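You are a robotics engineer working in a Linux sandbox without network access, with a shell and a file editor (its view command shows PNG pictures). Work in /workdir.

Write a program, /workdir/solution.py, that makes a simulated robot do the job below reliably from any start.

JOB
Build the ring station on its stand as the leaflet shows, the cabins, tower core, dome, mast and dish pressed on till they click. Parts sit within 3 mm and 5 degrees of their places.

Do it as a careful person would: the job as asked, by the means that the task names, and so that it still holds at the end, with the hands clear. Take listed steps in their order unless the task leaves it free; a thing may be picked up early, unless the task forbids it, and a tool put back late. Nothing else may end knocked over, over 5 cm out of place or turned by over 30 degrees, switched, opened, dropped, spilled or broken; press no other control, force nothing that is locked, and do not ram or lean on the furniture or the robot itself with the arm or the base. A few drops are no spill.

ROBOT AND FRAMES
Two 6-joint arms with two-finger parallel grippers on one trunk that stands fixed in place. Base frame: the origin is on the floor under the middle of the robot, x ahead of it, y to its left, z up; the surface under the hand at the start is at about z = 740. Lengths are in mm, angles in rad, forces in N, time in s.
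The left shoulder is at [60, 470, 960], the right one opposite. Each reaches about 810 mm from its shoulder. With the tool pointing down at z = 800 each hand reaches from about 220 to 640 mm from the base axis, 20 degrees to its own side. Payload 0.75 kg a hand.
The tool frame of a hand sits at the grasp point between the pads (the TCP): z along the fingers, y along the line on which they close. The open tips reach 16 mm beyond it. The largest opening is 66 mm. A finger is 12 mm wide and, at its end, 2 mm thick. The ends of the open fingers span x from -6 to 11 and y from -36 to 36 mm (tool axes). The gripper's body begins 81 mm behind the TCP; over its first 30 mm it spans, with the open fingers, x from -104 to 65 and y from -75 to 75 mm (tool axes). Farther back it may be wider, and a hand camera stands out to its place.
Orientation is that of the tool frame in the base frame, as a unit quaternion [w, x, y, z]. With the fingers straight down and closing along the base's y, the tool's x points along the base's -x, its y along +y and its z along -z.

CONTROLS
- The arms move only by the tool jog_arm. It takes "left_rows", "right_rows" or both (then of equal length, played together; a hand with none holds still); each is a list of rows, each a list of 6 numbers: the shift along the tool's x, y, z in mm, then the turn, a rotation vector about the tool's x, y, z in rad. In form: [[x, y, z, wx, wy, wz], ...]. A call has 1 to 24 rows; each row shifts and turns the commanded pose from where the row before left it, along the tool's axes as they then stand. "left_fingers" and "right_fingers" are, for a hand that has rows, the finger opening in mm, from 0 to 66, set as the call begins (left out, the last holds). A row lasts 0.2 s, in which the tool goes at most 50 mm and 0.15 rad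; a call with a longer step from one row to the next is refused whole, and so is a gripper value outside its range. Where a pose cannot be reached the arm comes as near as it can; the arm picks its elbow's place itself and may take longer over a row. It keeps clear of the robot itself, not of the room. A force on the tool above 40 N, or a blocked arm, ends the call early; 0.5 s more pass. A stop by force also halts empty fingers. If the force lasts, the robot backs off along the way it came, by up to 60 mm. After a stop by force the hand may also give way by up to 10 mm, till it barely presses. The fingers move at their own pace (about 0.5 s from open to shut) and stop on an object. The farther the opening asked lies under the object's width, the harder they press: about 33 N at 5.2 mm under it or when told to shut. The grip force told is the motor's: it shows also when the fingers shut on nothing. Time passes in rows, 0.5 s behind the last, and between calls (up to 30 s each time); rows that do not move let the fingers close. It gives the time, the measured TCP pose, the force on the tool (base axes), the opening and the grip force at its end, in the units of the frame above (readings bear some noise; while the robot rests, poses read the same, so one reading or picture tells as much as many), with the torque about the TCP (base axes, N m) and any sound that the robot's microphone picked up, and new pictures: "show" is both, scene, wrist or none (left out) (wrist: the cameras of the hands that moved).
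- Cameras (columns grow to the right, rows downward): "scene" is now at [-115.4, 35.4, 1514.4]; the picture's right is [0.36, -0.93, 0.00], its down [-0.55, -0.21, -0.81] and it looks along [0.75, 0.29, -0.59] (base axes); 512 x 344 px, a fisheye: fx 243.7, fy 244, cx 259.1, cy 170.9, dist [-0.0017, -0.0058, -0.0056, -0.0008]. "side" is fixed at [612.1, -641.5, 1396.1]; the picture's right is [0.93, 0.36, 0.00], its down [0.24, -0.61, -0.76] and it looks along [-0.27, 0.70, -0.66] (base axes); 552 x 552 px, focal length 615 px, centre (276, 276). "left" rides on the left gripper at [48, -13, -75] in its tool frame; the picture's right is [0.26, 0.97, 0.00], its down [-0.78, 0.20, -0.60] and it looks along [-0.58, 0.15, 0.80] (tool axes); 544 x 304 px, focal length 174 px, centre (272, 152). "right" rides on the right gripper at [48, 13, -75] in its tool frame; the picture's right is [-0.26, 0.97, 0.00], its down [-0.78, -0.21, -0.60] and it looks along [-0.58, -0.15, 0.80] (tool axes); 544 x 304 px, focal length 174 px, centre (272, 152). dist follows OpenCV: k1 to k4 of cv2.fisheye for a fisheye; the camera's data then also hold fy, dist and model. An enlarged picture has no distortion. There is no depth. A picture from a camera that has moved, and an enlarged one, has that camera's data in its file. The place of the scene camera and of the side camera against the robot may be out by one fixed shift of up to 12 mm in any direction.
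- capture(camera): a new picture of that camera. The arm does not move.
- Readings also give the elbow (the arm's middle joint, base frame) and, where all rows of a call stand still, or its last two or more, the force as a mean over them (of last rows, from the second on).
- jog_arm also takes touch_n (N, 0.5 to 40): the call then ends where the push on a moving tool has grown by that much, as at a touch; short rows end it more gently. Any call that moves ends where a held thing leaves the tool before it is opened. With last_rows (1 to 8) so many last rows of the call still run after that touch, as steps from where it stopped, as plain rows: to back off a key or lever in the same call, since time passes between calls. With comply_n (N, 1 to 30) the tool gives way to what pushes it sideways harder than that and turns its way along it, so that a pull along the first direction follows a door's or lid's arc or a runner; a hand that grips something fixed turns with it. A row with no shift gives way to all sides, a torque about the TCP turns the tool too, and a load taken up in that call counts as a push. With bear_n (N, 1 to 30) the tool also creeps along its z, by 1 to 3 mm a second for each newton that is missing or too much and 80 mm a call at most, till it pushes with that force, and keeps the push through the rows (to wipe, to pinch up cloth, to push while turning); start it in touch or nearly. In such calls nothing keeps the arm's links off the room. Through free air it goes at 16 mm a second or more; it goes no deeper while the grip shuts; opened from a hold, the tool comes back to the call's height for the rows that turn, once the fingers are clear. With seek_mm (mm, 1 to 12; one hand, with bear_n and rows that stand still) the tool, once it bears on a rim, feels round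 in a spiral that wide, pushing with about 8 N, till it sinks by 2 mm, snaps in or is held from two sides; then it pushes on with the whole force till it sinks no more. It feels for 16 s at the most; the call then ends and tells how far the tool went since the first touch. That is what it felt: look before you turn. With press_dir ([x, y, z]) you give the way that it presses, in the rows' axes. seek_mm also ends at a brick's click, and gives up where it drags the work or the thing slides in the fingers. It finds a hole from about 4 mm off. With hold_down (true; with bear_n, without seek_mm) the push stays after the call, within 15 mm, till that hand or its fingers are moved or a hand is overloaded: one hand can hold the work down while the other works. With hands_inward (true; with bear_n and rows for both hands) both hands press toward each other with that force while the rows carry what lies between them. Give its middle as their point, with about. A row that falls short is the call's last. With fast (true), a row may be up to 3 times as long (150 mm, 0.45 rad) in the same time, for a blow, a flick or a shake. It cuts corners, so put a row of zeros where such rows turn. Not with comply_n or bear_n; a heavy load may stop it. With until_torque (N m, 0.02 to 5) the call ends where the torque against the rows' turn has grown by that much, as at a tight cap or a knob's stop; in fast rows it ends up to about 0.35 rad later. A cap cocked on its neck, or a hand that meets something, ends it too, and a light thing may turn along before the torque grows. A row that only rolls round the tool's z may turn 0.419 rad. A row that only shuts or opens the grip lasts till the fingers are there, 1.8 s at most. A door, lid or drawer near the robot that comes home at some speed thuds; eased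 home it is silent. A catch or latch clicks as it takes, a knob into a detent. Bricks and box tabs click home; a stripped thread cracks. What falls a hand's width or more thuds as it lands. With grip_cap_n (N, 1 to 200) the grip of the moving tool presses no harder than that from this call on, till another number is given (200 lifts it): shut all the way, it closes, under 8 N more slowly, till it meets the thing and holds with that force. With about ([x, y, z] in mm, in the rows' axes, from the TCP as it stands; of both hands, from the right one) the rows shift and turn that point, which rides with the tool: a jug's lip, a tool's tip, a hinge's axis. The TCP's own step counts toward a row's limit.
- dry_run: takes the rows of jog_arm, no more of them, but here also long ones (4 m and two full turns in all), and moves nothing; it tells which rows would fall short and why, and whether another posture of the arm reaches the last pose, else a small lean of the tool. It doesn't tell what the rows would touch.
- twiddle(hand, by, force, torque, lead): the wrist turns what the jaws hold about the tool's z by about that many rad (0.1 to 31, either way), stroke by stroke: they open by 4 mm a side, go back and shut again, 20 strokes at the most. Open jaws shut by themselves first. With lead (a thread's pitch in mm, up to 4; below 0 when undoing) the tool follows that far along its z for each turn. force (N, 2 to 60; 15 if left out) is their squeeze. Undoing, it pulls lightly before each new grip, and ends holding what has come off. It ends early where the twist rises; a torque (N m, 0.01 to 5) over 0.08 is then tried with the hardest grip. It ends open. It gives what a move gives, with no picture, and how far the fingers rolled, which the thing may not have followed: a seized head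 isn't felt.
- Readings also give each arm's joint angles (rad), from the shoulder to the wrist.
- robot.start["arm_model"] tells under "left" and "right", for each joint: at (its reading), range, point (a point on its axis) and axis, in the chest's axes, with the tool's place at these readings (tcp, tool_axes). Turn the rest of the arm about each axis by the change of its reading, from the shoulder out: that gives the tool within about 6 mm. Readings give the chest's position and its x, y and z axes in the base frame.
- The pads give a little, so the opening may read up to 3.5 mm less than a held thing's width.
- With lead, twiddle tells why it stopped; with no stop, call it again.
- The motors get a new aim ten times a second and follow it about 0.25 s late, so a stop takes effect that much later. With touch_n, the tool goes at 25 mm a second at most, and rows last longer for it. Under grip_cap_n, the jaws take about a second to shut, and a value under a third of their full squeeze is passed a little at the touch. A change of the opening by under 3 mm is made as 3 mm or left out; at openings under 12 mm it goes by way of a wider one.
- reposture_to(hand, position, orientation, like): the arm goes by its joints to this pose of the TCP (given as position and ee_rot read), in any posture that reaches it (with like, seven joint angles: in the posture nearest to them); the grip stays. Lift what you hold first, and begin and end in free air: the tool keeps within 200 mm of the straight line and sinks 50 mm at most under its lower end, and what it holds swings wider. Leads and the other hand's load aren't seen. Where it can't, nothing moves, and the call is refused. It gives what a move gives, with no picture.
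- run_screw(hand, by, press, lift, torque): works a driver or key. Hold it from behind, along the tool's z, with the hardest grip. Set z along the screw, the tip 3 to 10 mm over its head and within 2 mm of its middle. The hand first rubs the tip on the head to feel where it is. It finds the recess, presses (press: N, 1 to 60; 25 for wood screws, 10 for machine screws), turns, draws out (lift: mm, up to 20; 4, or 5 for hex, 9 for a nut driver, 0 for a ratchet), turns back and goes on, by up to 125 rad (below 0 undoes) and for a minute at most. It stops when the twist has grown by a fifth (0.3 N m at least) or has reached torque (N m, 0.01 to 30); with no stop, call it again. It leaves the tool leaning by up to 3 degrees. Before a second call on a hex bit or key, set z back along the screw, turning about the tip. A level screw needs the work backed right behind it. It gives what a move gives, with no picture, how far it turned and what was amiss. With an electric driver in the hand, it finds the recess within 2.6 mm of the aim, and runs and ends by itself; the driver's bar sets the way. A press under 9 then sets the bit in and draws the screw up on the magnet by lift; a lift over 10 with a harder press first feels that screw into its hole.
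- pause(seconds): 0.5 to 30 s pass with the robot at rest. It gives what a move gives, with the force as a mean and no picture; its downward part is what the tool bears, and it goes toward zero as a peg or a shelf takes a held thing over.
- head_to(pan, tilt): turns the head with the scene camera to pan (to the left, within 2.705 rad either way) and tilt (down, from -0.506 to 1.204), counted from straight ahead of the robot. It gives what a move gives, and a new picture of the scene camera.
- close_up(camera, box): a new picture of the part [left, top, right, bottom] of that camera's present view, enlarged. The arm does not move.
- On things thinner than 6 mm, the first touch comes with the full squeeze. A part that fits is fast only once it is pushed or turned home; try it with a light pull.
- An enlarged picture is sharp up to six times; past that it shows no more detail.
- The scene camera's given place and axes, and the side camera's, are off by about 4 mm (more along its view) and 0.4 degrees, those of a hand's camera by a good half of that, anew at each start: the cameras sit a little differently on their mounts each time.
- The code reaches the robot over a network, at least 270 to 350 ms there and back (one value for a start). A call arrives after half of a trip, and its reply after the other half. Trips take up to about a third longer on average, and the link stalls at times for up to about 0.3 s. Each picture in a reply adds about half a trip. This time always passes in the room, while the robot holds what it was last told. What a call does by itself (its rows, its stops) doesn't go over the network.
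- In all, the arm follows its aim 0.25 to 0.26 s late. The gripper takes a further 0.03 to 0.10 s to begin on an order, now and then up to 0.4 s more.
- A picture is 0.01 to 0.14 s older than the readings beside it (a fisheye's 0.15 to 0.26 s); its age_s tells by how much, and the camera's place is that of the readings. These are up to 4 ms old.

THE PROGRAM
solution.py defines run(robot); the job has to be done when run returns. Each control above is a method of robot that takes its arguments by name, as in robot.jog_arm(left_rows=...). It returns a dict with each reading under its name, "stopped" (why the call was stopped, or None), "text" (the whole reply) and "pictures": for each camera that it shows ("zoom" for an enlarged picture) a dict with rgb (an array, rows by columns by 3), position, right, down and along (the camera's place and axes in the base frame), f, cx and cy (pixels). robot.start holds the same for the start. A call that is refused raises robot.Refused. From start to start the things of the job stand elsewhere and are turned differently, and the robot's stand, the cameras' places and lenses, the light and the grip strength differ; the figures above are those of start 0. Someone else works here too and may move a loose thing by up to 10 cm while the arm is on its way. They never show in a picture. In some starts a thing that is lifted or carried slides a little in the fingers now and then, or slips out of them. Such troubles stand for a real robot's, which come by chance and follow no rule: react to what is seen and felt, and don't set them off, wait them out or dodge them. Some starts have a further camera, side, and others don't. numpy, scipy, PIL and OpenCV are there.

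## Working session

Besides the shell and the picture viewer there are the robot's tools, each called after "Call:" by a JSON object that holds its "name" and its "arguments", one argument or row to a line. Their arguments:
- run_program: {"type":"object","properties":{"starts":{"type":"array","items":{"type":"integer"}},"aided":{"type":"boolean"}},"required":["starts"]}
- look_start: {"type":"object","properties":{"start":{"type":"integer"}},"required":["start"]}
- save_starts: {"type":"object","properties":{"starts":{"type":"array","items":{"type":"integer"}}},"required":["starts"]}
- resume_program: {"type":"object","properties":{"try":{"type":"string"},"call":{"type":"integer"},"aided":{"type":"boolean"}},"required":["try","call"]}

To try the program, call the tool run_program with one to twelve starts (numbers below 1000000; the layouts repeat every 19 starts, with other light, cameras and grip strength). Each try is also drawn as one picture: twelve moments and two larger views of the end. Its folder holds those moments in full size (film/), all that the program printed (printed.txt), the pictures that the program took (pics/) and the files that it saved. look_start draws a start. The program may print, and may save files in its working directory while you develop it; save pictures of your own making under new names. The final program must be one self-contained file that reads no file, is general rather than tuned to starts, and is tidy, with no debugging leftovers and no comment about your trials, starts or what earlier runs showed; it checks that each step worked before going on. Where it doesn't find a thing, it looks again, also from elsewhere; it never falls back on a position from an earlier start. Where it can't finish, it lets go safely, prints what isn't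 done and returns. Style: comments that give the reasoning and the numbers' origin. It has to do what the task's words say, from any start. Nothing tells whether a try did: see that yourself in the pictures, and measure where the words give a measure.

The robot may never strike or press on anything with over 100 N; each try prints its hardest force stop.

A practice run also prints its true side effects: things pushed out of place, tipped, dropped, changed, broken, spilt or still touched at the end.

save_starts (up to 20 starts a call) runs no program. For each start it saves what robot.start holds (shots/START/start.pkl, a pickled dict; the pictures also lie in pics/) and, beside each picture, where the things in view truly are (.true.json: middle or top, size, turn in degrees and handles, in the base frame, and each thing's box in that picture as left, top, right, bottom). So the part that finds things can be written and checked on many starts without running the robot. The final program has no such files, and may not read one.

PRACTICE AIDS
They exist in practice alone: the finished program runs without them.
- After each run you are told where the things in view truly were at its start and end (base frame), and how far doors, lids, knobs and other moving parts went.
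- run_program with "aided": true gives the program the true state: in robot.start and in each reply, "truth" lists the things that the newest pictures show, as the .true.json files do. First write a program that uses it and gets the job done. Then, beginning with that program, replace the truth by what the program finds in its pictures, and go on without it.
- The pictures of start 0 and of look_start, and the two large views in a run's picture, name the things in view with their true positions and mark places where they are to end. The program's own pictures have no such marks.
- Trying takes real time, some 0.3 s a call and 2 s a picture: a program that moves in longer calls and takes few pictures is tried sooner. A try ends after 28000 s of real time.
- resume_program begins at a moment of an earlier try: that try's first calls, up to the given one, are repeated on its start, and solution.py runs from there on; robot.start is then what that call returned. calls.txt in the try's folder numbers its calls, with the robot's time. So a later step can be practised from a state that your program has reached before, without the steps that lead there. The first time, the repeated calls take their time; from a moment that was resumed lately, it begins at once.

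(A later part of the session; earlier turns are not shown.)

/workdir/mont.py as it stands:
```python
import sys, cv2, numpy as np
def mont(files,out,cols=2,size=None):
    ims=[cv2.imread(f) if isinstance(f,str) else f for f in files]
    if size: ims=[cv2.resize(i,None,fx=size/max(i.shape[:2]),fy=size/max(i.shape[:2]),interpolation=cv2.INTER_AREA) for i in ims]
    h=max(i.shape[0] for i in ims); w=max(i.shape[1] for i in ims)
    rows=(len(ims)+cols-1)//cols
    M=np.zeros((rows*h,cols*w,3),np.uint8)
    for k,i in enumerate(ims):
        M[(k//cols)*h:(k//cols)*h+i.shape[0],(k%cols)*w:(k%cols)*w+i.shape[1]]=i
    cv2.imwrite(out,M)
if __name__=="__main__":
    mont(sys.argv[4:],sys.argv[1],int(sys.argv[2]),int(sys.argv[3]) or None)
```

```bash
cd /workdir; cat src/b_models.py
```

```text
from a_geo import *

# A colour as log(red / blue) and log(green / sqrt(red blue)), which shade leaves alone, and how far
# each may stray with the light and the camera's cast.
GREY, WHITE, ORANGE, BLUE, RED, YELLOW, NAVY, SLATE = range(1, 9)
TINTS = {GREY: (-.1, 0, .27, .12), WHITE: (0, 0, .25, .12), ORANGE: (1.55, .1, .7, .22), BLUE: (-1.35, 0, .6, .25),
         RED: (1.2, -.5, .8, .3), YELLOW: (1.5, .52, .75, .22), NAVY: (-.55, -.15, .7, .25), SLATE: (-.42, .04, .25, .12)}
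#DEV
import sys; sys.path.insert(0, '/workdir/src')
def m_stand(p):
    zt=p['zt'];z0=zt-p['th'];a=p['aw'];hub=p['hub'];x0,x1,w=p['x0'],p['x1'],p['pw']
    xa=np.sqrt(hub**2-a*a)
    arm=prism([(xa,-a),(x0,-a),(x0,a),(xa,a)],z0,zt)
    arm=arm.without(lambda m:(m[:,0]>x0-.01)|((m[:,0]<xa+.01)&(np.abs(m[:,1])<a-.01)))
    pad=prism([(x0,-w),(x1,-w),(x1,w),(x0,w),(x0,a),(x0,-a)],zt-p['pth'],zt)
    pad=pad.without(lambda m:(m[:,0]<x0+.01)&(np.abs(m[:,1])<a-.01))
    peg=lathe([(p['pr'],zt),(p['pr'],p['pz']),(p['pr']-p['pc'],p['ptop'])],16)
    arm=arm+pad+join(peg.at(shift(p['px'],s*p['py'],0)) for s in(1,-1))
    s0,s1,sw,sz=p['s0'],p['s1'],p['sw'],p['sz']
    slot=block(s0,s1,-sw,sw,zt,sz)+mark(rectangle(p['m0'],p['m1'],-p['mw'],p['mw'],sz))
    H=lathe([(hub,z0),(hub,zt)],64).without(lambda m:np.abs(m[:,:2]).min(1)<a)
    return (join(arm.at(about_z(k*PI/2)) for k in range(4))+slot+slot.at(about_z(PI))+H
        +lathe([(p['cr'],zt),(p['cr'],p['ctop']-p['cc']),(p['cr']-p['cc'],p['ctop'])],24)
        +lathe([(p['dr'],0),(p['dr'],p['dh'])],64)).painted(GREY)
def m_segment(p):
    ri,ro,A,h=p['ri'],p['ro'],p['A']/80,p['h'];n=20
    a=np.linspace(-A,A,n+1)
    out=[(ro*np.cos(t),ro*np.sin(t)) for t in a]+[(ri*np.cos(t),ri*np.sin(t)) for t in a[::-1]]
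    cap=[t for k in range(n) for t in((k,k+1,2*n-k),(k,2*n-k,2*n+1-k))]
    S=prism(out,0,h,cap)
    for s in(1,-1): S=S+mark(circle(p['hr'],h,20)+[p['hx'],s*p['hy'],0])+mark(circle(p['hr'],0,20)+[p['hx'],s*p['hy'],0],-UP)
    for k in(-1.5,-.5,.5,1.5):
        S=S+mark(rectangle(p['w0'],p['w1'],-p['ww'],p['ww'],h)).at(about_z(k*p['wp']/80))
    return S.at(shift(-80,0,0)).painted(WHITE)
def m_cabin(p):
    S=block(-p['l'],p['l'],-p['w'],p['w'],0,p['h'])
    for k in(-1,0,1):
        for s in(1,-1): S=S+wall_mark(k*p['wp']-p['ww'],k*p['wp']+p['ww'],p['w0'],p['w1'],s*(p['w']+.1))
    stud=lathe([(p['sr'],p['h']),(p['sr'],p['top'])],12)
    return (S+join(stud.at(shift(i*p['sx'],j*p['sy'],0)) for i in(-1.5,-.5,.5,1.5) for j in(-.5,.5))).painted(ORANGE)
def m_core(p):
    r,g,c=p['r'],p['g'],p['c']
    pr=[(r,0)]
    for z in(p['g1'],p['g2']): pr+=[(r,z-p['gw']),(g,z-p['gw']+c),(g,z+p['gw']-c),(r,z+p['gw'])]
    pr+=[(r,p['h']),(p['pr'],p['h']),(p['pr'],p['top']-p['pc']),(p['pr']-p['pc'],p['top'])]
    return (lathe(pr,32)+mark(circle(p['hr'],0),-UP)).painted(GREY)
def m_deck(p):
    r,h=p['r'],p['h']
    return (lathe([(r-p['c'],0),(r,p['c']),(r,p['z1']),(p['r2'],h)],48,smooth=[1,3])+mark(circle(p['hr'],h))+mark(circle(p['hr'],0),-UP)).painted(BLUE)
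def m_dome(p):
    a=np.linspace(0,p['amax']/10,9)
    pr=[(p['r'],0)]+[(p['r']*np.cos(t),p['z1']+p['b']*np.sin(t)) for t in a]
    return (lathe(pr,36,smooth=range(1,10))+mark(circle(p['hr'],p['h'],20))+mark(circle(p['br'],0),-UP)).painted(WHITE)
def m_mast(p):
    c=p['c']
    return lathe([(p['br']-c,0),(p['br'],c),(p['br'],p['z1']),(p['fr'],p['z1']),(p['fr'],p['z2']),(p['r'],p['z3']),(p['r'],p['z4']),(p['r2'],p['z5']),(p['tr'],p['z5']),(p['tr'],p['top']-c),(p['tr']-c,p['top'])],24,smooth=[6]).painted(RED)
def m_dish(p):
    return lathe([(p['hr'],0),(p['hr'],p['z1']),(p['r'],p['z2']),(p['r'],p['top']),(p['ri'],p['top']),(2,p['zb']),(p['pr'],p['zb']),(p['pr'],p['pt'])],36,smooth=[5,6]).painted(YELLOW)
def m_panel(p):
    w,t=p['w'],p['t']
    S=block(-w,w,-t,t,p['z0'],p['top'])
    for s in(1,-1):
        for i in(-.5,.5):
            for j in(-1.5,-.5,.5,1.5):
                x=i*p['cx'];z=p['cz']+j*p['cp'];S=S+wall_mark(x-p['cw'],x+p['cw'],z-p['ch'],z+p['ch'],s*(t+.1))
    return S.painted(NAVY)+block(-p['tw'],p['tw'],-p['tt'],p['tt'],0,p['z0']).painted(GREY)
def m_tray(p):
    x,y,w,h,f=p['x'],p['y'],p['w'],p['h'],5
    S=block(-x,x,-y,y,0,h);S=Shape(S.ends,S.normals,S.sharp,block(-x,x,-y,y,0,f).tris)
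    return S+Shape(tris=join([block(-x,w-x,-y,y,0,h),block(x-w,x,-y,y,0,h),block(-x,x,-y,w-y,0,h),block(-x,x,y-w,y,0,h)]).tris)
def m_ring_tray(p): return m_tray(p).painted(SLATE)
def m_tower_tray(p):
    S=m_tray(p)
    for k in 'abc': S=S+lathe([(p[k+'r'],5),(p[k+'r'],p[k+'h'])],16).at(shift(p[k+'x'],p[k+'y'],0))
    S=S+block(-p['mw'],p['mw'],-p['mw'],p['mw'],5,p['mh']).at(shift(p['mx'],p['my'],0))
    for s in(1,-1): S=S+block(-p['pt'],p['pt'],-p['pw'],p['pw'],5,p['ph']).at(shift(p['px'],s*p['py'],0))
    return S.painted(SLATE)
def m_leaflet(p):
    w,b=p['w'],p['b'];N=(-1,0,0)
    S=block(0,4,-w,w,0,p['h'])
    def box(y0,y1,z0,z1): return mark([(-.1,y0,z0),(-.1,y1,z0),(-.1,y1,z1),(-.1,y0,z1)],N)
    S=S+box(b-w,p['y1'],b,p['z1'])+box(p['y2'],w-b,b,p['z1'])
    return S.at(about_y(p['lean']/100))
PAR=dict(
 ring_tray=dict(x=140,y=119.5,w=3,h=9),
 tower_tray=dict(x=130,y=99.5,w=3,h=9,ax=26,ay=50.5,ar=4.7,ah=14.5,bx=-69,by=56,br=4.7,bh=13.5,cx=-69,cy=-57,cr=2.3,ch=11,mx=-84,my=0,mw=8,mh=17,px=97,py=45,pt=7.5,pw=15.6,ph=17.5),
 leaflet=dict(w=212,h=310,b=8.3,y1=-52.5,y2=100.3,z1=96,lean=52.4),
 stand=dict(zt=48,th=7.55,pth=7.5,aw=8,hub=22,x0=68.15,x1=90.3,pw=22.75,pr=2.45,ptop=67,pz=65.8,pc=1.2,px=80,py=12,s0=34.1,s1=61.85,sw=5.85,sz=60,m0=37.3,m1=58.7,mw=2.6,cr=4.93,ctop=62,cc=1.2,dr=60,dh=9),
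 segment=dict(ri=72.2,ro=89.1,A=60.6,h=9.5,hr=2.7,hx=65.2,hy=48.08,w0=77.4,w1=84.2,ww=5.4,wp=16.7),
 cabin=dict(l=20.75,w=9.85,h=17.55,wp=12,ww=3,w0=8.3,w1=13.2,sr=2.4,top=19.2,sx=8,sy=8),
 core=dict(r=14,g=13,c=1,g1=10.5,g2=33.5,gw=2.5,h=44,pr=4.93,top=63,pc=1.2,hr=6.2),
 deck=dict(r=25,h=10,z1=8,r2=22,hr=6.2,c=1),
 dome=dict(r=17,z1=10,b=14,amax=13.8,h=23.5,hr=3.2,br=6.2),
 mast=dict(br=2.4,c=.9,z1=9,fr=7,z2=11,r=4.8,z3=13,z4=31,r2=3.8,z5=35,tr=2.4,top=42),
 dish=dict(hr=7,z1=7,r=18,z2=14,top=18,ri=16.7,zb=11,pr=1.3,pt=17),
 panel=dict(w=16,t=2,z0=20,top=76,tw=10.7,tt=1.5,cx=14.35,cz=48.15,cp=13.66,cw=6.6,ch=6.1))
MK=dict(ring_tray=m_ring_tray,tower_tray=m_tower_tray,leaflet=m_leaflet,stand=m_stand,segment=m_segment,cabin=m_cabin,core=m_core,deck=m_deck,dome=m_dome,mast=m_mast,dish=m_dish,panel=m_panel)
SHAPES={k:MK[k](PAR[k]) for k in MK}
#END


def fingers(opening):
    """The two fingers in the tool's frame; only their tapering ends have edges to be fitted."""
    out = Shape()
    for side in (1, -1):
        def section(x0, x1, y0, y1, z):
            return rectangle(x0, x1, *sorted((side * (y0 + opening / 2), side * (y1 + opening / 2))), z)
        knee = section(-19.5, 19.3, 4.9, 24.2, -37)
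        end = loft([knee, section(-1.1, 8.4, 0, 2.4, 15.6)], ()).without(lambda m: m[:, 2] < -36)
        end.sharp[:] = False
        root = loft([section(-19, 19, 8, 28, -81), section(-19, 25, 8, 29, -58), section(-17, 22.5, 8, 29, -48), knee], ())
        out = out + end + Shape(tris=root.tris)
    return out
```

```bash
cd /workdir; cat src/c_vis.py
```

```text
from b_models import *

# ---------------------------------------------------------------------------------------------
# Fitting a known solid to pictures by its edges
# ---------------------------------------------------------------------------------------------


class View:
    """An undistorted picture, its lens, and where its camera stood."""

    def __init__(self, data):
        self.rgb = data['rgb']
        self.h, self.w = self.rgb.shape[:2]
        self.f, self.c = float(data['f']), np.array([data['cx'], data['cy']], float) - .5
        R = Rotation.from_matrix(np.c_[data['right'], data['down'], data['along']]).as_matrix()
        self.camera = pose(R, data['position'])
        self.cover = np.zeros((0, 3, 3))       # triangles (camera frame) that may hide what is fitted
        self.kept = {}

    def variant(self, camera=None, cover=()):
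        """The same picture, with its camera given in another frame or with more things in the way."""
        v = object.__new__(View)
        v.__dict__.update(self.__dict__)
        v.camera = self.camera if camera is None else camera
        v.cover = np.concatenate([self.cover] + [carry(inv(v.camera) @ T, shape.tris) for shape, T in cover])
        return v

    def with_picture(self, rgb, f, c):
        v = self.variant()
        v.rgb, (v.h, v.w), v.f, v.c, v.kept = rgb, rgb.shape[:2], f, c, {}
        return v

    def around(self, point, radius):
        """The piece of the picture that shows everything within radius mm of a point."""
        r = radius * self.f / norm(point - self.camera[:3, 3]) + 12
        u = self.project(point)
        lo = np.clip(u - r, 0, (self.w - 24, self.h - 24)).astype(int)
        hi = np.maximum(u + r, lo + 24).astype(int)
        return self.with_picture(self.rgb[lo[1]:hi[1], lo[0]:hi[0]], self.f, self.c - lo)

    def pixel(self, C):
        return C[..., :2] / np.maximum(C[..., 2:], 1.) * self.f + self.c

    def project(self, P):
        return self.pixel(carry(inv(self.camera), P))

    def on_level(self, uv, z):
        """The points at height z that these pixels show."""
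        uv = np.asarray(uv, float)
        ray = np.concatenate([(uv - self.c) / self.f, np.ones_like(uv[..., :1])], -1) @ self.camera[:3, :3].T
        return self.camera[:3, 3] + ray * (z - self.camera[2, 3]) / ray[..., 2:]

    def silhouette(self, shape, T):
        mask = np.zeros((self.h, self.w), np.uint8)
        for corners in self.project(carry(T, shape.tris)):
            cv2.fillConvexPoly(mask, np.round(corners * 8).astype(np.int32), 1, shift=3)
        return mask

    def once(self, key, make):
        if key not in self.kept:
            self.kept[key] = make()

    def slopes(self, blur):
        def make():
            I = cv2.GaussianBlur(self.rgb.astype(np.float32), (0, 0), blur)
            level = cv2.blur(I, (int(20 * blur),) * 2) + 40      # contrast counts alike in light and shade
            return [cv2.Sobel(I, cv2.CV_32F, a, 1 - a, scale=1 / 8) / level for a in (1, 0)]
        return self.once(('slopes', blur), make)

    def chroma(self):
        def make():
            L = np.log(cv2.GaussianBlur(self.rgb.astype(np.float32), (0, 0), 1) + 8)
            return L[..., 0] - L[..., 2], L[..., 1] - (L[..., 0] + L[..., 2]) / 2
        return self.once('chroma', make)

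    def likeness(self, paint):
        """For each pixel, from 0 to 1, how well it has that colour."""
        def make():
            (a, b), (a0, b0, da, db) = self.chroma(), TINTS[paint]
            return 1 / (1 + (((a - a0) / da) ** 2 + ((b - b0) / db) ** 2) ** 2)
        return self.once(('likeness', paint), make)

    def edge_map(self, paint, way):
        """At a quarter of the size: how much there is an edge with that colour behind it.

        way counts the edge's outward normal in sixteenths of a turn; from 16 on, either side will do."""
        def plain():
            gx, gy = self.slopes(1.5)
            g = norm(gx * c + gy * s, axis=2) - 1.5 * norm(gy * c - gx * s, axis=2)
            return np.maximum(g, 0) / (np.maximum(g, 0) + .02)

        def make():
            g = self.once(('plain', way % 8), plain)
            if paint:
                like = self.likeness(paint)
                g = g * (.25 + .75 * np.max([np.roll(like, (round(d * s), round(d * c)), (0, 1))
                                             for d in ((3,) if way < 16 else (3, -3))], 0))
            g = cv2.dilate(g.astype(np.float32), np.ones((6, 6)))
            return cv2.resize(g, (self.w // 4, self.h // 4), interpolation=cv2.INTER_AREA)
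        c, s = np.float32([np.cos(way * PI / 8), np.sin(way * PI / 8)])
        return self.once(('map', paint, way), make)


def hidden(P, tris):
    """Which of the points (camera frame) lie behind one of the triangles."""
    out = np.zeros(len(P), bool)
    N = np.cross(tris[:, 1] - tris[:, 0], tris[:, 2] - tris[:, 0])
    D = (N * tris[:, 0]).sum(1)
    keep = (D < -1e-9) & (tris[:, :, 2].min(1) > 1)
    tris, N, D = tris[keep], N[keep], D[keep]
    uv = (P[:, :2] / P[:, 2:]).astype(np.float32)
    tv = (tris[:, :, :2] / tris[:, :, 2:]).astype(np.float32)
    lo, hi = tv.min(1), tv.max(1)
    i, j = np.nonzero((uv[:, :1] >= lo[:, 0]) & (uv[:, :1] <= hi[:, 0]) &
                      (uv[:, 1:] >= lo[:, 1]) & (uv[:, 1:] <= hi[:, 1]))
    a = tv[j] - uv[i, None]
    b = np.roll(a, -1, 1)
    inside = (a[..., 0] * b[..., 1] - a[..., 1] * b[..., 0] <= 0).all(1)
    i, j = i[inside], j[inside]
    out[i[((N[j] * P[i]).sum(1) - D[j]) / norm(N[j], axis=1) < -.1]] = True
    return out


class Contour:
    """Points along the edges that a view should show of a shape at T."""

    def __init__(self, shape, T, view, most=500):
        self.view, self.T = view, inv(view.camera) @ T
        R = self.T[:3, :3]
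        E = carry(self.T, shape.ends)
        front = (shape.normals @ R.T * E.mean(1)[:, None]).sum(2) < 0
        outline = front[:, 0] != front[:, 1]
        uv = view.pixel(E)
        use = np.nonzero((outline | shape.sharp & front.any(1)) & (E[:, :, 2].min(1) > 5) &
                         (uv.max(1) > 0).all(1) & (uv.min(1) < (view.w, view.h)).all(1))[0]
        run = np.r_[0, np.cumsum(np.minimum(norm(uv[use, 1] - uv[use, 0], axis=1), 2000))]
        s = np.arange(1, run[-1], max(2.5, run[-1] / most))
        k = np.searchsorted(run, s, 'right') - 1
        e, t = use[k], (s - run[k]) / (run[k + 1] - run[k])
        D = shape.ends[e, 1] - shape.ends[e, 0]
        P = shape.ends[e, 0] + t[:, None] * D
        C = carry(self.T, P)
        u = view.pixel(C)
        ok = (u > 3).all(1) & (u < (view.w - 4, view.h - 4)).all(1)
        ok[ok] = ~hidden(C[ok], np.r_[carry(self.T, shape.tris), view.cover])
        self.share = ok.mean() if len(ok) else 0.
        e, D, self.P, self.C, self.u = e[ok], D[ok], P[ok], C[ok], u[ok]
        self.edge, self.part = e, t[ok]
        self.outline, self.paint = outline[e], shape.paint[e]
        d = unit(view.pixel(self.C + .01 * unit(D) @ R.T) - self.u)
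        n = np.c_[-d[:, 1], d[:, 0]]
        outward = view.pixel(self.C + .01 * shape.normals[e].sum(1) @ R.T) - self.u
        self.n = n * np.where((outward * n).sum(1, keepdims=True) < 0, -1, 1)

    def pull(self):
        """How the points move along their normals (pixels) with a nudge of the shape."""
        z = self.C[:, 2:]
        g = np.c_[self.n, -(self.n * self.C[:, :2]).sum(1, keepdims=True) / z] * self.view.f / z @ self.T[:3, :3]
        return np.c_[g, np.cross(self.P, g)]

    def steps(self, reach, blur):
        """The colour steps that lie on the normals: the offsets searched, and each step's place and strength."""
        step = blur / 2
        t = np.arange(-np.ceil(reach / step) - 1, np.ceil(reach / step) + 2) * step
        line = self.u[:, None] + t[:, None] * self.n[:, None]
        along = np.c_[self.n[:, 1], -self.n[:, 0]][:, None]
        X, Y = (sum(sample(g, line + s * blur * along) for s in (-1.5, 0, 1.5)) / 3 for g in self.view.slopes(blur))
        nx, ny = self.n.T[:, :, None, None]
        g, skew = norm(X * nx + Y * ny, axis=2), norm(X * ny - Y * nx, axis=2)
        a, b, c = g[:, :-2], g[:, 1:-1], g[:, 2:]
        peak = (b > a) & (b >= c)
        place = t[1:-1] + step * .5 * (a - c) / np.minimum(a - 2 * b + c, -1e-9) * peak
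        strength = np.maximum(b - 2 * skew[:, 1:-1], 0) * blur * peak
        strength = strength / (strength + .02) * (strength > .005)
        # Glare can take a part's colour away, so the wrong colour inside only weakens an outline.
        for paint in set(self.paint) - {0}:
            i = (self.paint == paint) & self.outline
            if i.any():
                inside = line[i, 1:-1] - (1 + 1.5 * blur) * self.n[i, None]
                strength[i] *= .4 + .6 * sample(self.view.likeness(paint), inside)
        return t[1:-1], place, strength


def sample(image, uv):
    return cv2.remap(image, uv.astype(np.float32), None, cv2.INTER_LINEAR)


def sweep(shape, T, view, reach):
    """Slides the shape's picture by up to reach pixels; gives the best match's score and pose."""
    c = Contour(shape, T, view, 300)
    if len(c.u) < 10:
        return 0., T
    r = int(reach / 4) + 1
    ways = np.round(np.arctan2(c.n[:, 1], c.n[:, 0]) / (PI / 8)).astype(int) % 16
    ways = np.where(c.outline, ways, 16 + ways % 8)
    maps = {key: np.pad(view.edge_map(*key), r + 1) for key in set(zip(c.paint, ways))}
    S = np.zeros((2 * r + 1, 2 * r + 1), np.float32)
    for (x, y), paint, way in zip((c.u // 4).astype(int) + 1, c.paint, ways):
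        S += maps[paint, way][y:y + 2 * r + 1, x:x + 2 * r + 1]
    y, x = np.unravel_index(S.argmax(), S.shape)
    middle = c.C.mean(0)
    move = np.array([x - r, y - r, 0]) * 4 / view.f * middle[2]
    return S.max() / (len(c.u) + 10), shift(*view.camera[:3, :3] @ move) @ T


class Fit:
    """The pose of a shape that best explains some views, beginning at start and drawn toward prior.

    T is the pose and cov its covariance; match is the share of the expected edges that were found."""

    # Search length (pixels), blur, number of starts, and the widths within which edges count.
    ROUNDS = [(20, 2., 24, (7, 5, 3.5, 2.5)), (12, 1.4, 24, (3.5, 2.5, 1.7)), (7, 1., 16, (2, 1.4, 1)), (4, 1., 1, (1, .8))]

    def __init__(self, shape, views, prior, cov, start=None, first=0):
        self.T, self.cov = prior if start is None else start, cov
        self.match, self.count, self.score = 0., 0, 0.
        dice = np.random.default_rng(0)
        for reach, blur, starts, widths in self.ROUNDS[first:]:
            seen = [c for c in (Contour(shape, self.T, v) for v in views) if len(c.u) >= 8]
            if not seen:
                self.match = 0.
                return
            J = np.concatenate([c.pull() for c in seen])
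            found = [c.steps(reach, blur) for c in seen]
            t, place, strength = found[0][0], *(np.concatenate([f[k] for f in found]) for k in (1, 2))
            # Neighbouring points err alike, so a view counts as 40 points, each good to
            # 0.3 pixel in the picture and 0.12 mm in the model.
            worth = np.concatenate([np.full(len(c.u), min(1, 40 / len(c.u))) for c in seen])
            noise = .3 ** 2 + np.concatenate([.12 * c.view.f / c.C[:, 2] for c in seen]) ** 2
            JJ = (J[:, :, None] * J[:, None]).reshape(-1, 36)
            W, home, rows = inv(cov), apart(self.T, prior), np.arange(len(J))
            X = dice.multivariate_normal(np.zeros(6), inv(W + JJ.mean(0).reshape(6, 6) * 40 / reach ** 2), starts)
            X[0] = 0
            for w in widths:
                bell = np.exp(-.5 * (np.subtract.outer(t, t) / w) ** 2)
                L = strength ** 2 @ bell
                target = (strength ** 2 * place) @ bell / (L + 1e-12)
                for _ in range(5):
                    k = np.clip(np.round((X @ J.T - t[0]) / (t[1] - t[0])).astype(int), 0, len(t) - 1)
                    like = L[rows, k]
                    weight = like / (like + .05) * worth / (noise + w * w / 9)
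                    H = (weight @ JJ).reshape(-1, 6, 6) + W
                    X = np.linalg.solve(H, ((weight * target[rows, k]) @ J + W @ home)[..., None])[..., 0]
            score = 4 * np.log1p(like / .05) @ worth - .5 * np.einsum('ki,ij,kj->k', X - home, W, X - home)
            best = score.argmax()
            self.T, self.cov, self.score = nudge(self.T, X[best]), inv(H[best]), score[best]
            near = np.abs(place - (J @ X[best])[:, None]) < .7 + np.sqrt(noise)[:, None]
            self.match, self.count = np.minimum((strength * near).max(1) * 2.5, 1).mean(), len(J)


def mosaic(pictures, f=1000.):
    """One large view from enlarged pictures that one camera took without moving."""
    views = [View(p) for p in pictures]
    corners = np.array([(np.array(p) - v.c) / v.f * f for v in views for p in ((0, 0), (v.w - 1, v.h - 1))])
    c = -corners.min(0)
    size = tuple((corners.max(0) + c).astype(int))
    total, weight = 0, 1e-6
    for v in views:
        k = f / v.f
        A = np.c_[np.eye(2) * k, c - k * v.c]
        # Each picture has its own exposure; a wide blend keeps the seams from looking like edges.
        rim = np.minimum.outer(*(np.minimum(np.arange(n), np.arange(n)[::-1]) for n in (v.h, v.w))).astype(np.float32)
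        w = cv2.warpAffine(rim, A, size)[..., None] ** 2
        total, weight = total + w * cv2.warpAffine(v.rgb, A, size, flags=cv2.INTER_CUBIC), weight + w
    return views[0].with_picture((total / weight).astype(np.uint8), f, c)
```

```bash
cd /workdir; cat src/d_arm.py
```

```text
from c_vis import *

# ---------------------------------------------------------------------------------------------
# The arms
# ---------------------------------------------------------------------------------------------

# Link lengths and joint ranges as robot.start["arm_model"] gives them. The upper arm is cranked.
UPPER, CRANK, FORE, HAND = np.hypot(300, 60), np.arctan2(60, 300), 300., 199.7
LOW = np.array([-3.05, -1.81, .2, -3.05, .2, -3.05])       # the wrist's pitch stays off its dead point at 0
HIGH = np.array([3.05, 1.22, 3.1, 3.05, 2.19, 3.05])
STRETCH = 594.      # farthest from the shoulder that the wrist is sent; the arm is straight at 606
DOWN = pose(np.diag([-1., 1., -1.]))
TIP = np.array([3.65, 0., 15.6])       # the middle of the fingers' ends in the tool's frame


def spin(a, i, j):
    """Rotation matrices for an array of angles, turning axis i toward axis j."""
    R = np.tile(EYE, np.shape(a) + (1, 1))
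    R[..., i, i] = R[..., j, j] = np.cos(a)
    R[..., j, i] = np.sin(a)
    R[..., i, j] = -np.sin(a)
    return R


class Trouble(Exception):
    """A step didn't go as planned; the caller looks again and tries anew."""


class Arm:
    """One arm with its hand and camera.

    The motors' readings are off by a fixed angle in each joint, which calibration finds. Poses
    here are true ones; only aim, the pose last commanded, is in the readings' terms."""

    def __init__(self, robot, name):
        self.robot, self.name = robot, name
        self.side = 1 if name == 'right' else -1
        self.shoulder = np.array([60., -470. * self.side, 960.])
        self.offset, self.reach = np.zeros(6), np.zeros(3)
        self.note(robot.start)
        self.aim = self.forward(self.q)
        self.eye_read = inv(self.aim) @ View(robot.start['pictures'][name]).camera
        self.eye = self.eye_read
        # Friction leaves each joint short of its command: by this much when it was last moving
        # down its scale, and by this much when up. Each settling move refreshes the figures.
        self.lag = np.array([[4, 22, 10, 5, 5, 5], [-4, -4, -5, -5, -5, -5]]) * 1e-3

    def forward(self, q):
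        s = self.side
        A = spin(s * q[0], 0, 1)
        F = A @ spin(q[1] + q[2], 2, 0)
        R = F @ spin(s * q[3], 0, 1) @ spin(q[4], 2, 0) @ spin(s * q[5], 0, 1)
        return pose(R, self.shoulder + UPPER * (A @ spin(q[1] + CRANK, 2, 0))[:, 2] + FORE * F[:, 2] + HAND * R[:, 2])

    def inverse(self, T):
        """The joint angles, elbow up, for a pose or an array of poses; stretched out where too far."""
        s = self.side
        w = T[..., :3, 3] - HAND * T[..., :3, 2] - self.shoulder
        d = norm(w, axis=-1)
        yaw = np.arctan2(w[..., 1], w[..., 0])
        bend = np.arccos(np.clip((d * d - UPPER ** 2 - FORE ** 2) / (2 * UPPER * FORE), -1, 1))
        lean = np.arccos(w[..., 2] / d) - np.arctan2(FORE * np.sin(bend), UPPER + FORE * np.cos(bend))
        M = spin(-lean - bend, 2, 0) @ spin(-yaw, 0, 1) @ T[..., :3, :3]
        return np.stack([s * yaw, lean - CRANK, bend + CRANK, s * np.arctan2(M[..., 1, 2], M[..., 0, 2]),
                         np.arccos(np.clip(M[..., 2, 2], -1, 1)), s * np.arctan2(M[..., 2, 1], -M[..., 2, 0])], -1)

    def tool(self, q=None):
        return self.forward((self.q if q is None else q) + self.offset) @ shift(*self.reach)

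    def joints_for(self, T):
        return self.inverse(T @ shift(*-self.reach)) - self.offset

    def strain(self, T):
        """How awkward poses are for this arm: 0 when easy, infinite when out of reach."""
        q = self.joints_for(T)
        bend = q[..., 2] - CRANK - .015
        d = np.sqrt(UPPER ** 2 + FORE ** 2 + 2 * UPPER * FORE * np.cos(np.maximum(bend, 0)))
        room = np.minimum(q - LOW, HIGH - q).min(-1)
        cost = (np.maximum(d - 555, 0) / 25) ** 2 + (np.maximum(.35 - room, 0) / .15) ** 2 + .3 * q[..., 3] ** 2
        return np.where((d < STRETCH) & (room > .08) & (np.abs(q[..., 3]) < 2), cost, np.inf)

    def note(self, reply):
        """Takes in a reply's readings. The joints are told to 1 mrad; the position sharpens them."""
        q = np.array(reply[self.name + '_joint angles'])[[0, 1, 3, 4, 5, 6]]
        p = self.forward(q)[:3, 3]
        J = np.array([self.forward(q + d)[:3, 3] - p for d in np.eye(6) * 1e-4]).T * 1e4
        self.q = q + J.T @ np.linalg.solve(J @ J.T + 1e4 * EYE, reply[self.name + '_position'] - p)
        self.opening = reply[self.name + '_opening']
        self.force = np.array(reply[self.name + '_wrist_force'])
        self.reply = reply

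    def jog(self, rows, opening=None, **how):
        args = {self.name + '_rows': [[float(x) for x in row] for row in rows]}
        if opening is not None:
            args[self.name + '_fingers'] = float(np.clip(opening, 0, 66))
        self.note(self.robot.jog_arm(show='none', **args, **how))
        return self.reply

    def play(self, path, opening=None, **how):
        """Commands the joint angles in path, one set to a row."""
        for first in range(0, len(path), 24):
            rows = []
            for q in path[first:first + 24]:
                T = self.forward(q)
                rows.append(apart(self.aim, T))
                self.aim = T
            if self.jog(rows, opening, **how)['stopped']:
                self.lose_aim()
                raise Trouble(self.reply['stopped'])

    def lose_aim(self):
        """After a call that moved the command by itself, the readings are all that tells of it."""
        self.aim = self.forward(self.q - self.lag.mean(0))
        self.aim_known = False

    aim_known = True

    def fix_aim(self):
        """In free air, an absolute move to where the hand already is makes the command known again."""
        if not self.aim_known:
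            x, y, z, w = Rotation.from_matrix(self.aim[:3, :3]).as_quat()
            self.note(self.robot.reposture_to(hand=self.name, position=self.aim[:3, 3].tolist(), orientation=[w, x, y, z]))
            self.aim_known = True

    def follow(self, stops, pace=40., opening=None, **how):
        """Runs through the joint angles in stops at pace mm a row, easing in and out.

        Each joint's command leads by the lag that friction will cause in its direction."""
        stops = np.array([self.q] + list(stops))
        way = np.sign(np.diff(stops, axis=0)) * (np.abs(np.diff(stops, axis=0)) > 5e-4)
        aims = np.r_[[self.inverse(self.aim)], stops[1:] - self.lag.mean(0) + way * (self.lag[0] - self.lag[1]) / 2]
        fine = np.concatenate([np.linspace(a, b, 12, endpoint=False) for a, b in zip(aims, aims[1:])] + [aims[-1:]])
        poses = [self.forward(q) for q in fine]
        steps = np.array([apart(A, B) for A, B in zip(poses, poses[1:])])
        run = np.r_[0, np.cumsum(np.maximum(norm(steps[:, :3], axis=1) / pace, norm(steps[:, 3:], axis=1) / .12))]
        n = int(run[-1] + 1)
        shares = np.minimum(np.minimum(np.arange(1, n + 3), np.arange(n + 2, 0, -1)), 2.5) if n > 3 else np.ones(n)
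        at = np.cumsum(shares) / shares.sum() * run[-1]
        self.play(np.array([np.interp(at, run, column) for column in fine.T]).T, opening, **how)
        self.learn(way[-1] * (np.abs(self.q - stops[-2]) > 1e-3))

    def learn(self, way):
        lag = self.q - self.inverse(self.aim)
        for k, moved in enumerate((way < 0, way > 0)):
            self.lag[k, moved] = lag[moved]

    def line(self, T, pace=15., **how):
        """A straight move."""
        A = self.tool()
        d = apart(A, T)
        n = int(norm(d[:3]) / 15) + 1
        self.follow([self.joints_for(nudge(A, d * (k + 1) / n)) for k in range(n)], pace, **how)

    def settle(self, T, within=.4, point=TIP, tries=6):
        """Corrects by the readings until the point (tool frame) is within so many mm of its place."""
        goal = self.joints_for(T)
        for _ in range(tries):
            now = self.tool()
            if norm(carry(now, point) - carry(T, point)) < within and norm(apart(now, T)[3:]) < .015 * within + .004:
                return
            before, e = self.q, goal - self.q
            way = np.sign(e) * (np.abs(e) > np.array([2, 2, 3, 8, 6, 30]) * 1e-4)
            aim = self.inverse(self.aim)
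            fresh = goal - np.where(way > 0, self.lag[1], self.lag[0])
            aim = np.where(way > 0, np.maximum(fresh, aim + e), np.where(way < 0, np.minimum(fresh, aim + e), aim))
            self.play([aim])
            self.learn(way * ((self.q - before) * way > 4e-4))

    def grip(self, opening, **how):
        self.jog([[0] * 6] * 2, opening, **how)

    def zoom(self, points, border=1.25):
        """An enlarged picture that takes in these points."""
        lens = self.robot.start['pictures'][self.name]
        size = np.array(lens['rgb'].shape[1::-1], float)
        C = carry(inv(self.tool() @ self.eye), points)
        uv = np.clip(C[:, :2] / np.maximum(C[:, 2:], 1) * lens['f'] + (lens['cx'], lens['cy']), 0, size)
        half = size / 2 * np.clip((np.ptp(uv, axis=0) * border / size).max(), 1 / 6, 1)
        middle = np.clip((uv.min(0) + uv.max(0)) / 2, half, size - half)
        view = View(self.robot.close_up(camera=self.name, box=np.r_[middle - half, middle + half].tolist())['pictures']['zoom'])
        view.q = self.inverse(view.camera @ inv(self.eye_read))
        view.tool = self.tool(view.q)
        return view.variant(view.tool @ self.eye)

    def look(self, points, border=1.25):
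        view = self.zoom(points, border)
        return view.variant(cover=[(fingers(self.opening), view.tool)])

    def find_eye(self):
        """The camera sits some mm off its nominal place; the open fingertips in its picture tell how."""
        tips = [TIP + (0, y, z) for y in (-42, 42) for z in (0, -20)]
        view = self.zoom(carry(self.tool(), tips)).variant(self.eye_read)
        shape, T = fingers(self.opening), pose()
        for _ in range(3):
            fit = Fit(shape, [view], pose(), doubt(pose(), 3, .02), T)
            T = fit.T
        if fit.match < .6:
            raise Trouble('the fingertips are not clear in the picture')
        self.eye = inv(T) @ self.eye_read
```

```bash
cd /workdir; cat src/e_scene.py; cat dev/dv.py dev/rec.py dev/t_sur.py
```

```text
from d_arm import *
from scipy.spatial import cKDTree

# ---------------------------------------------------------------------------------------------
# What is on the table, as the head camera finds it
# ---------------------------------------------------------------------------------------------

TABLE = 740.
TRAY_FLOOR = 5.


class Kind:
    """What all parts of one kind share. A part's frame has its origin under it and z up as built.

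    rests are the ways it can lie; headings is the angle after which it looks the same again."""

    def __init__(self, name, paint, count, rests, symmetry):
        self.name, self.paint, self.count, self.symmetry = name, paint, count, symmetry
        self.shape = SHAPES[name]
        self.skin = self.shape.skin(2.5 if count else 4)
        self.middle = (self.skin.min(0) + self.skin.max(0)) / 2
        self.radius = norm(self.skin - self.middle, axis=1).max()
        self.rests = []
        for R in rests:
            T = R @ shift(*-self.middle)
            self.rests.append(shift(0, 0, -carry(T, self.skin)[:, 2].min()) @ T)


FLAT, OVER = pose(), about_x(PI)
ROUND = 24      # a round part counts as having this many equal headings
KINDS = {k.name: k for k in [
    Kind('stand', GREY, 0, [FLAT], 2),
    Kind('ring_tray', SLATE, 0, [FLAT], 1),
    Kind('tower_tray', SLATE, 0, [FLAT], 1),
    Kind('leaflet', 0, 0, [FLAT], 1),
    Kind('segment', WHITE, 4, [FLAT, OVER], 1),
    Kind('cabin', ORANGE, 4, [FLAT, about_x(PI / 2), OVER, about_y(PI / 2)], 2),
    Kind('core', GREY, 1, [about_y(PI / 2), FLAT], ROUND),
    Kind('deck', BLUE, 1, [FLAT, OVER], ROUND),
    Kind('dome', WHITE, 1, [FLAT, about_y(rad(100)), OVER], ROUND),
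    Kind('mast', RED, 1, [about_y(rad(96))], ROUND),
    Kind('dish', YELLOW, 1, [FLAT, OVER, about_y(rad(52))], ROUND),
    Kind('panel', NAVY, 2, [FLAT, about_x(PI / 2)], 2)]}


class Thing:
    def __init__(self, kind, T):
        self.kind, self.T = kind, T

    @property
    def centre(self):
        return carry(self.T, self.kind.middle)

    def points(self):
        return carry(self.T, self.kind.skin)


class Scene:
    """The stand, the trays, the leaflet, the loose parts and the parts built so far."""

    def __init__(self, robot):
        self.robot = robot
        self.stand, self.trays, self.leaflet = None, [], None
        self.loose, self.built = [], []        # a built part's T is in the stand's frame
        self.station = SHAPES['stand']
        self.slip = np.zeros(3)                # the head camera's true place less its stated one

    def add_built(self, kind, T):
        self.built.append(Thing(kind, T))
        self.station = self.station + kind.shape.at(T)

    def floor(self, P):
        """The height of the table or tray under these points."""
        P = np.asarray(P)
        z = np.full(P.shape[:-1], TABLE)
        for tray in self.trays:
            inside = (np.abs(carry(inv(tray.T), P)[..., :2]) < tray.kind.skin.max(0)[:2]).all(-1)
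            z = np.where(inside, TABLE + TRAY_FLOOR, z)
        return z

    def photograph(self, wide=False):
        """A sharp view of the whole table, pieced together from enlargements."""
        lens = self.robot.head_to(pan=-.05, tilt=.9)['pictures']['scene']
        whole, tiles = View(lens), []
        for x in (350, 640) + (850,) * wide:
            for y in (270, -60, -390) + (590, -710) * wide:
                C = carry(inv(whole.camera), (x, y, TABLE))
                off = np.hypot(*C[:2])
                u, v = whole.c + whole.f * np.arctan2(off, C[2]) * C[:2] / off      # the fisheye's projection
                tiles.append(self.robot.close_up(camera='scene', box=[u - 52, v - 52, u + 52, v + 52])['pictures']['zoom'])
        view = mosaic(tiles)
        return view.variant(shift(*self.slip) @ view.camera)

    def drop_on_floor(self, view, T, kind, height):
        """T slid along the line of sight until the part's middle is at that height."""
        centre = carry(T, kind.middle)
        return shift(*view.on_level(view.project(centre), height) - centre) @ T

    def find_large(self, view, kind, spots, headings, reach):
        """The stand, a tray or the leaflet: the best match near any of the spots."""
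        tries = []
        for spot in spots:
            piece = view.around(carry(shift(*spot), kind.middle), kind.radius + reach)
            tries += [(*sweep(kind.shape, shift(*spot) @ about_z(a), piece, reach), piece) for a in headings]
        fits = []
        for _, T, piece in sorted(tries, key=lambda t: -t[0])[:4]:
            T = self.drop_on_floor(view, T, kind, TABLE + kind.middle[2])
            fits.append(Fit(kind.shape, [piece], T, doubt(T, (15, 15, 6 if self.stand is None else 1), (.3, .3, 4))))
        return max(fits, key=lambda f: f.score)

    def find_stand(self, view):
        """Its black foot is the darkest large patch on the table."""
        dark = -cv2.blur(np.log(view.rgb[::4, ::4].max(2).astype(np.float32) + 10), (22, 18))
        P = view.on_level(np.stack(np.meshgrid(np.arange(dark.shape[1]), np.arange(dark.shape[0])), -1) * 4, TABLE)
        dark -= cv2.blur(dark, (50, 50)) + 9 * ((P[..., 0] < 300) | (P[..., 0] > 720) | (np.abs(P[..., 1] + 60) > 400))
        spots = []
        for _ in range(3):
            spots.append(P.reshape(-1, 3)[dark.argmax()])
            dark[norm(P - spots[-1], axis=-1) < 80] = -99
        kind = KINDS['stand']
        kind.shape = self.station
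        fit = self.find_large(view, kind, spots, np.arange(0, PI, rad(6)), 45)
        if fit.match < .5:
            raise Trouble('the stand is not to be seen')
        return fit.T

    def first_survey(self):
        view = self.photograph()
        T = self.find_stand(view)
        # The stand's size in the picture tells how far the camera is off along its line of sight.
        along = unit(T[:3, 3] - view.camera[:3, 3])
        self.slip = along * (TABLE - T[2, 3]) / along[2]
        view = view.variant(shift(*self.slip) @ view.camera)
        self.stand = Thing(KINDS['stand'], level(shift(*self.slip) @ T))
        self.home = self.stand.T
        y = T[1, 3]
        for name, spots in (('ring_tray', [(450, y + 250)]), ('tower_tray', [(450, y - 240)]), ('leaflet', [(660, y - 120), (660, y + 30)])):
            fit = self.find_large(view, KINDS[name], [(*s, TABLE) for s in spots], rad(np.arange(-16, 17, 2.5)), 140)
            if fit.match > .4:
                thing = Thing(KINDS[name], level(fit.T))
                if name == 'leaflet':
                    self.leaflet = thing
                else:
                    self.trays.append(thing)
        self.find_parts(view)

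    def resting(self, kind, T, spread=12.):
        """How sure one is beforehand of a part that lies at about T."""
        return doubt(T, (10, 10, 2.5), (spread, spread, 12))

    def judge(self, view, kind, T, cov):
        """Fits a part near T; gives the fit and how well its edges and its colour are borne out."""
        piece = view.around(carry(T, kind.middle), kind.radius + 15)
        fit = Fit(kind.shape, [piece], T, cov, first=1)
        mask = cv2.erode(piece.silhouette(kind.shape, fit.T), np.ones((2, 2))) > 0
        if not mask.any():
            return fit, 0.
        filled = piece.likeness(kind.paint)[mask].mean()
        return fit, fit.match * min(1, .3 + filled) * fit.count / (fit.count + 5)

    def search(self, view, kind, wanted, taken, every_rest):
        """Looks for parts of a kind wherever its colour shows outside the mask taken."""
        colour = (view.likeness(kind.paint) > .5) & (taken == 0)
        sums = cv2.integral(colour.astype(np.uint8))
        tries = []
        for x in np.arange(250, 860, 55):
            for y in np.arange(-715, 661, 55):
                spot = np.array([x, y, self.floor((x, y, 0))])
                r = kind.radius + 30
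                (u0, v0), (u1, v1) = np.clip(view.project(spot + 10 * UP) + [[-r], [r]], 0, (view.w, view.h)).astype(int)
                if sums[v1, u1] - sums[v0, u1] - sums[v1, u0] + sums[v0, u0] < 3.5 * kind.radius:
                    continue
                piece = view.around(spot + 20 * UP, kind.radius + 50)
                for rest in kind.rests if every_rest else kind.rests[:1]:
                    same = kind.symmetry if abs(rest[2, 2]) > .99 else 2 if kind.symmetry == 2 and abs(rest[2, 2]) > .5 else 1
                    for a in np.arange(0, 2 * PI / same - .01, rad(10) if kind.radius > 40 else rad(15)):
                        score, T = sweep(kind.shape, shift(*spot) @ about_z(a) @ rest, piece, 32)
                        u = view.project(carry(T, kind.middle)).astype(int)
                        if 0 <= u[0] < view.w and 0 <= u[1] < view.h and (not taken[u[1], u[0]] or kind.name == 'panel'):
                            tries.append((score, T, carry(rest, kind.middle)[2]))
        judged, done = [], []
        for score, T, height in sorted(tries, key=lambda t: -t[0]):
            T = self.drop_on_floor(view, T, kind, self.floor(carry(T, kind.middle)) + height)
            centre = carry(T, kind.middle)
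            if sum(norm(centre - c) < 12 for c in done) < (8 if every_rest else 4) and len(done) < 12 + 8 * wanted:
                done.append(centre)
                judged.append(self.judge(view, kind, T, self.resting(kind, T)))
        found = []
        for fit, merit in sorted(judged, key=lambda j: -j[1]):
            thing = Thing(kind, fit.T)
            thing.merit = merit
            if merit > .5 and len(found) < wanted and all(norm(thing.centre - t.centre) > 14 for t in found):
                found.append(thing)
        return found

    def find_parts(self, view):
        """Confirms the loose parts where they were, then searches for all that are unaccounted for."""
        view = view.variant(cover=[(self.station, self.stand.T)])
        kept = []
        for thing in self.loose:
            fit, merit = self.judge(view, thing.kind, thing.T, doubt(thing.T, (3, 3, 1), 3))
            if merit > .5 and norm(carry(fit.T, thing.kind.middle) - thing.centre) < 12:
                thing.T = fit.T
                kept.append(thing)
        self.loose = kept
        taken = view.silhouette(self.station, self.stand.T)
        if self.leaflet:
            taken |= view.silhouette(SHAPES['leaflet'], self.leaflet.T @ shift(0, 0, 12))
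        for every_rest in (False, True):
            for kind in KINDS.values():
                wanted = kind.count - sum(t.kind is kind for t in self.loose + self.built)
                if wanted > 0:
                    mask = taken.copy()
                    for thing in self.loose:
                        mask |= view.silhouette(thing.kind.shape, thing.T)
                    self.loose += self.search(view, kind, wanted, mask, every_rest)


def level(T):
    """T set flat on the table."""
    return shift(T[0, 3], T[1, 3], TABLE) @ about_z(np.arctan2(T[1, 0], T[0, 0]))
import sys,pickle,time,os
os.environ.setdefault('OMP_NUM_THREADS','1');os.environ.setdefault('OPENBLAS_NUM_THREADS','1')
sys.path[:0]=['/workdir/src','/workdir']
from c_vis import *
import mont
np.set_printoptions(precision=2,suppress=True,linewidth=200)
NAME={'station stand':'stand','ring segment':'segment','cabin':'cabin','tower core':'core','deck ring':'deck','dome':'dome','mast':'mast','radar dish':'dish','solar panel':'panel'}
def draw(view,items,up=1,most=900):
    I=cv2.resize(view.rgb[...,::-1],None,fx=up,fy=up,interpolation=cv2.INTER_CUBIC).copy()
    for k,(shape,T) in enumerate(items):
        c=Contour(shape,T,view,most)
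        for x,y in (c.u+.5)*up: I[int(y),int(x)]=[(0,255,0),(255,0,255),(0,255,255),(255,255,0)][k%4]
    return I
def nominal(h):
    sg=1 if h=='right' else -1
    R=np.array([[-.257*sg,-.776,-.576],[.966,-.206*sg,-.153*sg],[0,-.596,.803]]);return pose(Rotation.from_matrix(R).as_matrix(),[47.65,12.7*sg,-74.8])
def truth_poses(t):
    k=NAME[t['name']];y=rad(t['yaw']);c=shift(*t['centre'])
    if k=='stand': return [shift(*t['centre'][:2],740)@about_z(y)]
    if k=='segment': return [c@about_z(y+np.pi/2)@shift(8,0,-5)]
    if k=='cabin': return [c@about_z(y+np.pi/2)@shift(0,0,-9)]
    h=t['size'][2]
    if t['tilt']>30: return [c@about_z(y+j*np.pi/12)@about_y(rad(t['tilt']))@shift(0,0,-h/2) for j in (range(24) if k=='mast' else (0,6,12,18))]
    return [c@about_z(y)@shift(0,0,-h/2)]
def compare(things,TT,off=(0,0,0)):
    out=[]
    for t in TT:
        k=NAME[t['name']];c=np.array(t['centre'])
        C=[x for x in things if x.kind.name==k]
        if k=='stand': continue
        if not C: out.append(k+' MISSING');continue
        x=min(C,key=lambda x:norm(x.centre-c));d=x.centre+off-c;tilt=np.degrees(np.arccos(x.T[2,2]))
        out.append('%s %.2f d%.0f z%.0f t%.0f%s'%(k[:3],getattr(x,'merit',0),norm(d[:2]),d[2],tilt-t['tilt'],' BAD' if norm(d)>7 or abs(tilt-t['tilt'])>15 else ''))
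    return '|'.join(out)
"""dev only: wraps the robot, logs calls to calls.log, keeps the last truth"""
import numpy as np, time, pickle, os
class Rec:
    def __init__(s,robot):
        s.r=robot;s.start=robot.start;s.Refused=robot.Refused;s.truth={};s.f=open('log.txt','a');s.t=0;s.n=0;s.take(robot.start)
    def take(s,r):
        if r.get('truth'): s.last_truth=r['truth']
        s.t=r.get('time_s',s.t)
    def say(s,*a):
        print('%6.1f #%d'%(s.t,s.n),*a,file=s.f,flush=True)
    def __getattr__(s,name):
        fn=getattr(s.r,name)
        def call(**k):
            r=fn(**k);s.n+=1;s.take(r)
            if name!='close_up':
                ex=[l for l in r['text'].split('\n') if not l.startswith(('left joints','right joints','left_','right_','time_s','chest','head pan')) and l.strip()]
                if ex: s.say('   >',name,{a:b for a,b in k.items() if 'rows' not in a and a!='show'},' / '.join(ex)[:400])
            return r
        return call
from dv import *
from e_scene import *
import showtruth; os.chdir('/workdir')
class Fake:
    def __init__(s,L): s.L=[e for e in L if e['tag']=='survey'];s.head=[e for e in L if e['name']=='head_to'][0]['pics'];s.i=0
    def head_to(s,**k): return dict(pictures=s.head)
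    def close_up(s,**k): s.i+=1;return dict(pictures=s.L[(s.i-1)%6]['pics'])
if __name__=='__main__':
  for st in map(int,sys.argv[1:]):
    t0=time.time();sc=Scene(Fake(pickle.load(open(f'runs/007_start{st}/log.pkl','rb'))));sc.first_survey();TT=showtruth.truth(st)
    W=truth_poses([t for t in TT if t['name']=='station stand'][0])[0];off=W[:3,3]-sc.stand.T[:3,3]
    print(st,'%.0fs'%(time.time()-t0),off,len(sc.trays),sc.leaflet is not None,compare(sc.loose,TT,off),flush=True)
    pickle.dump(([(t.kind.name,shift(*off)@t.T) for t in [sc.stand,sc.leaflet]+sc.trays+sc.loose]),open(f'/workdir/dev/lay{st}.pkl','wb'))
```

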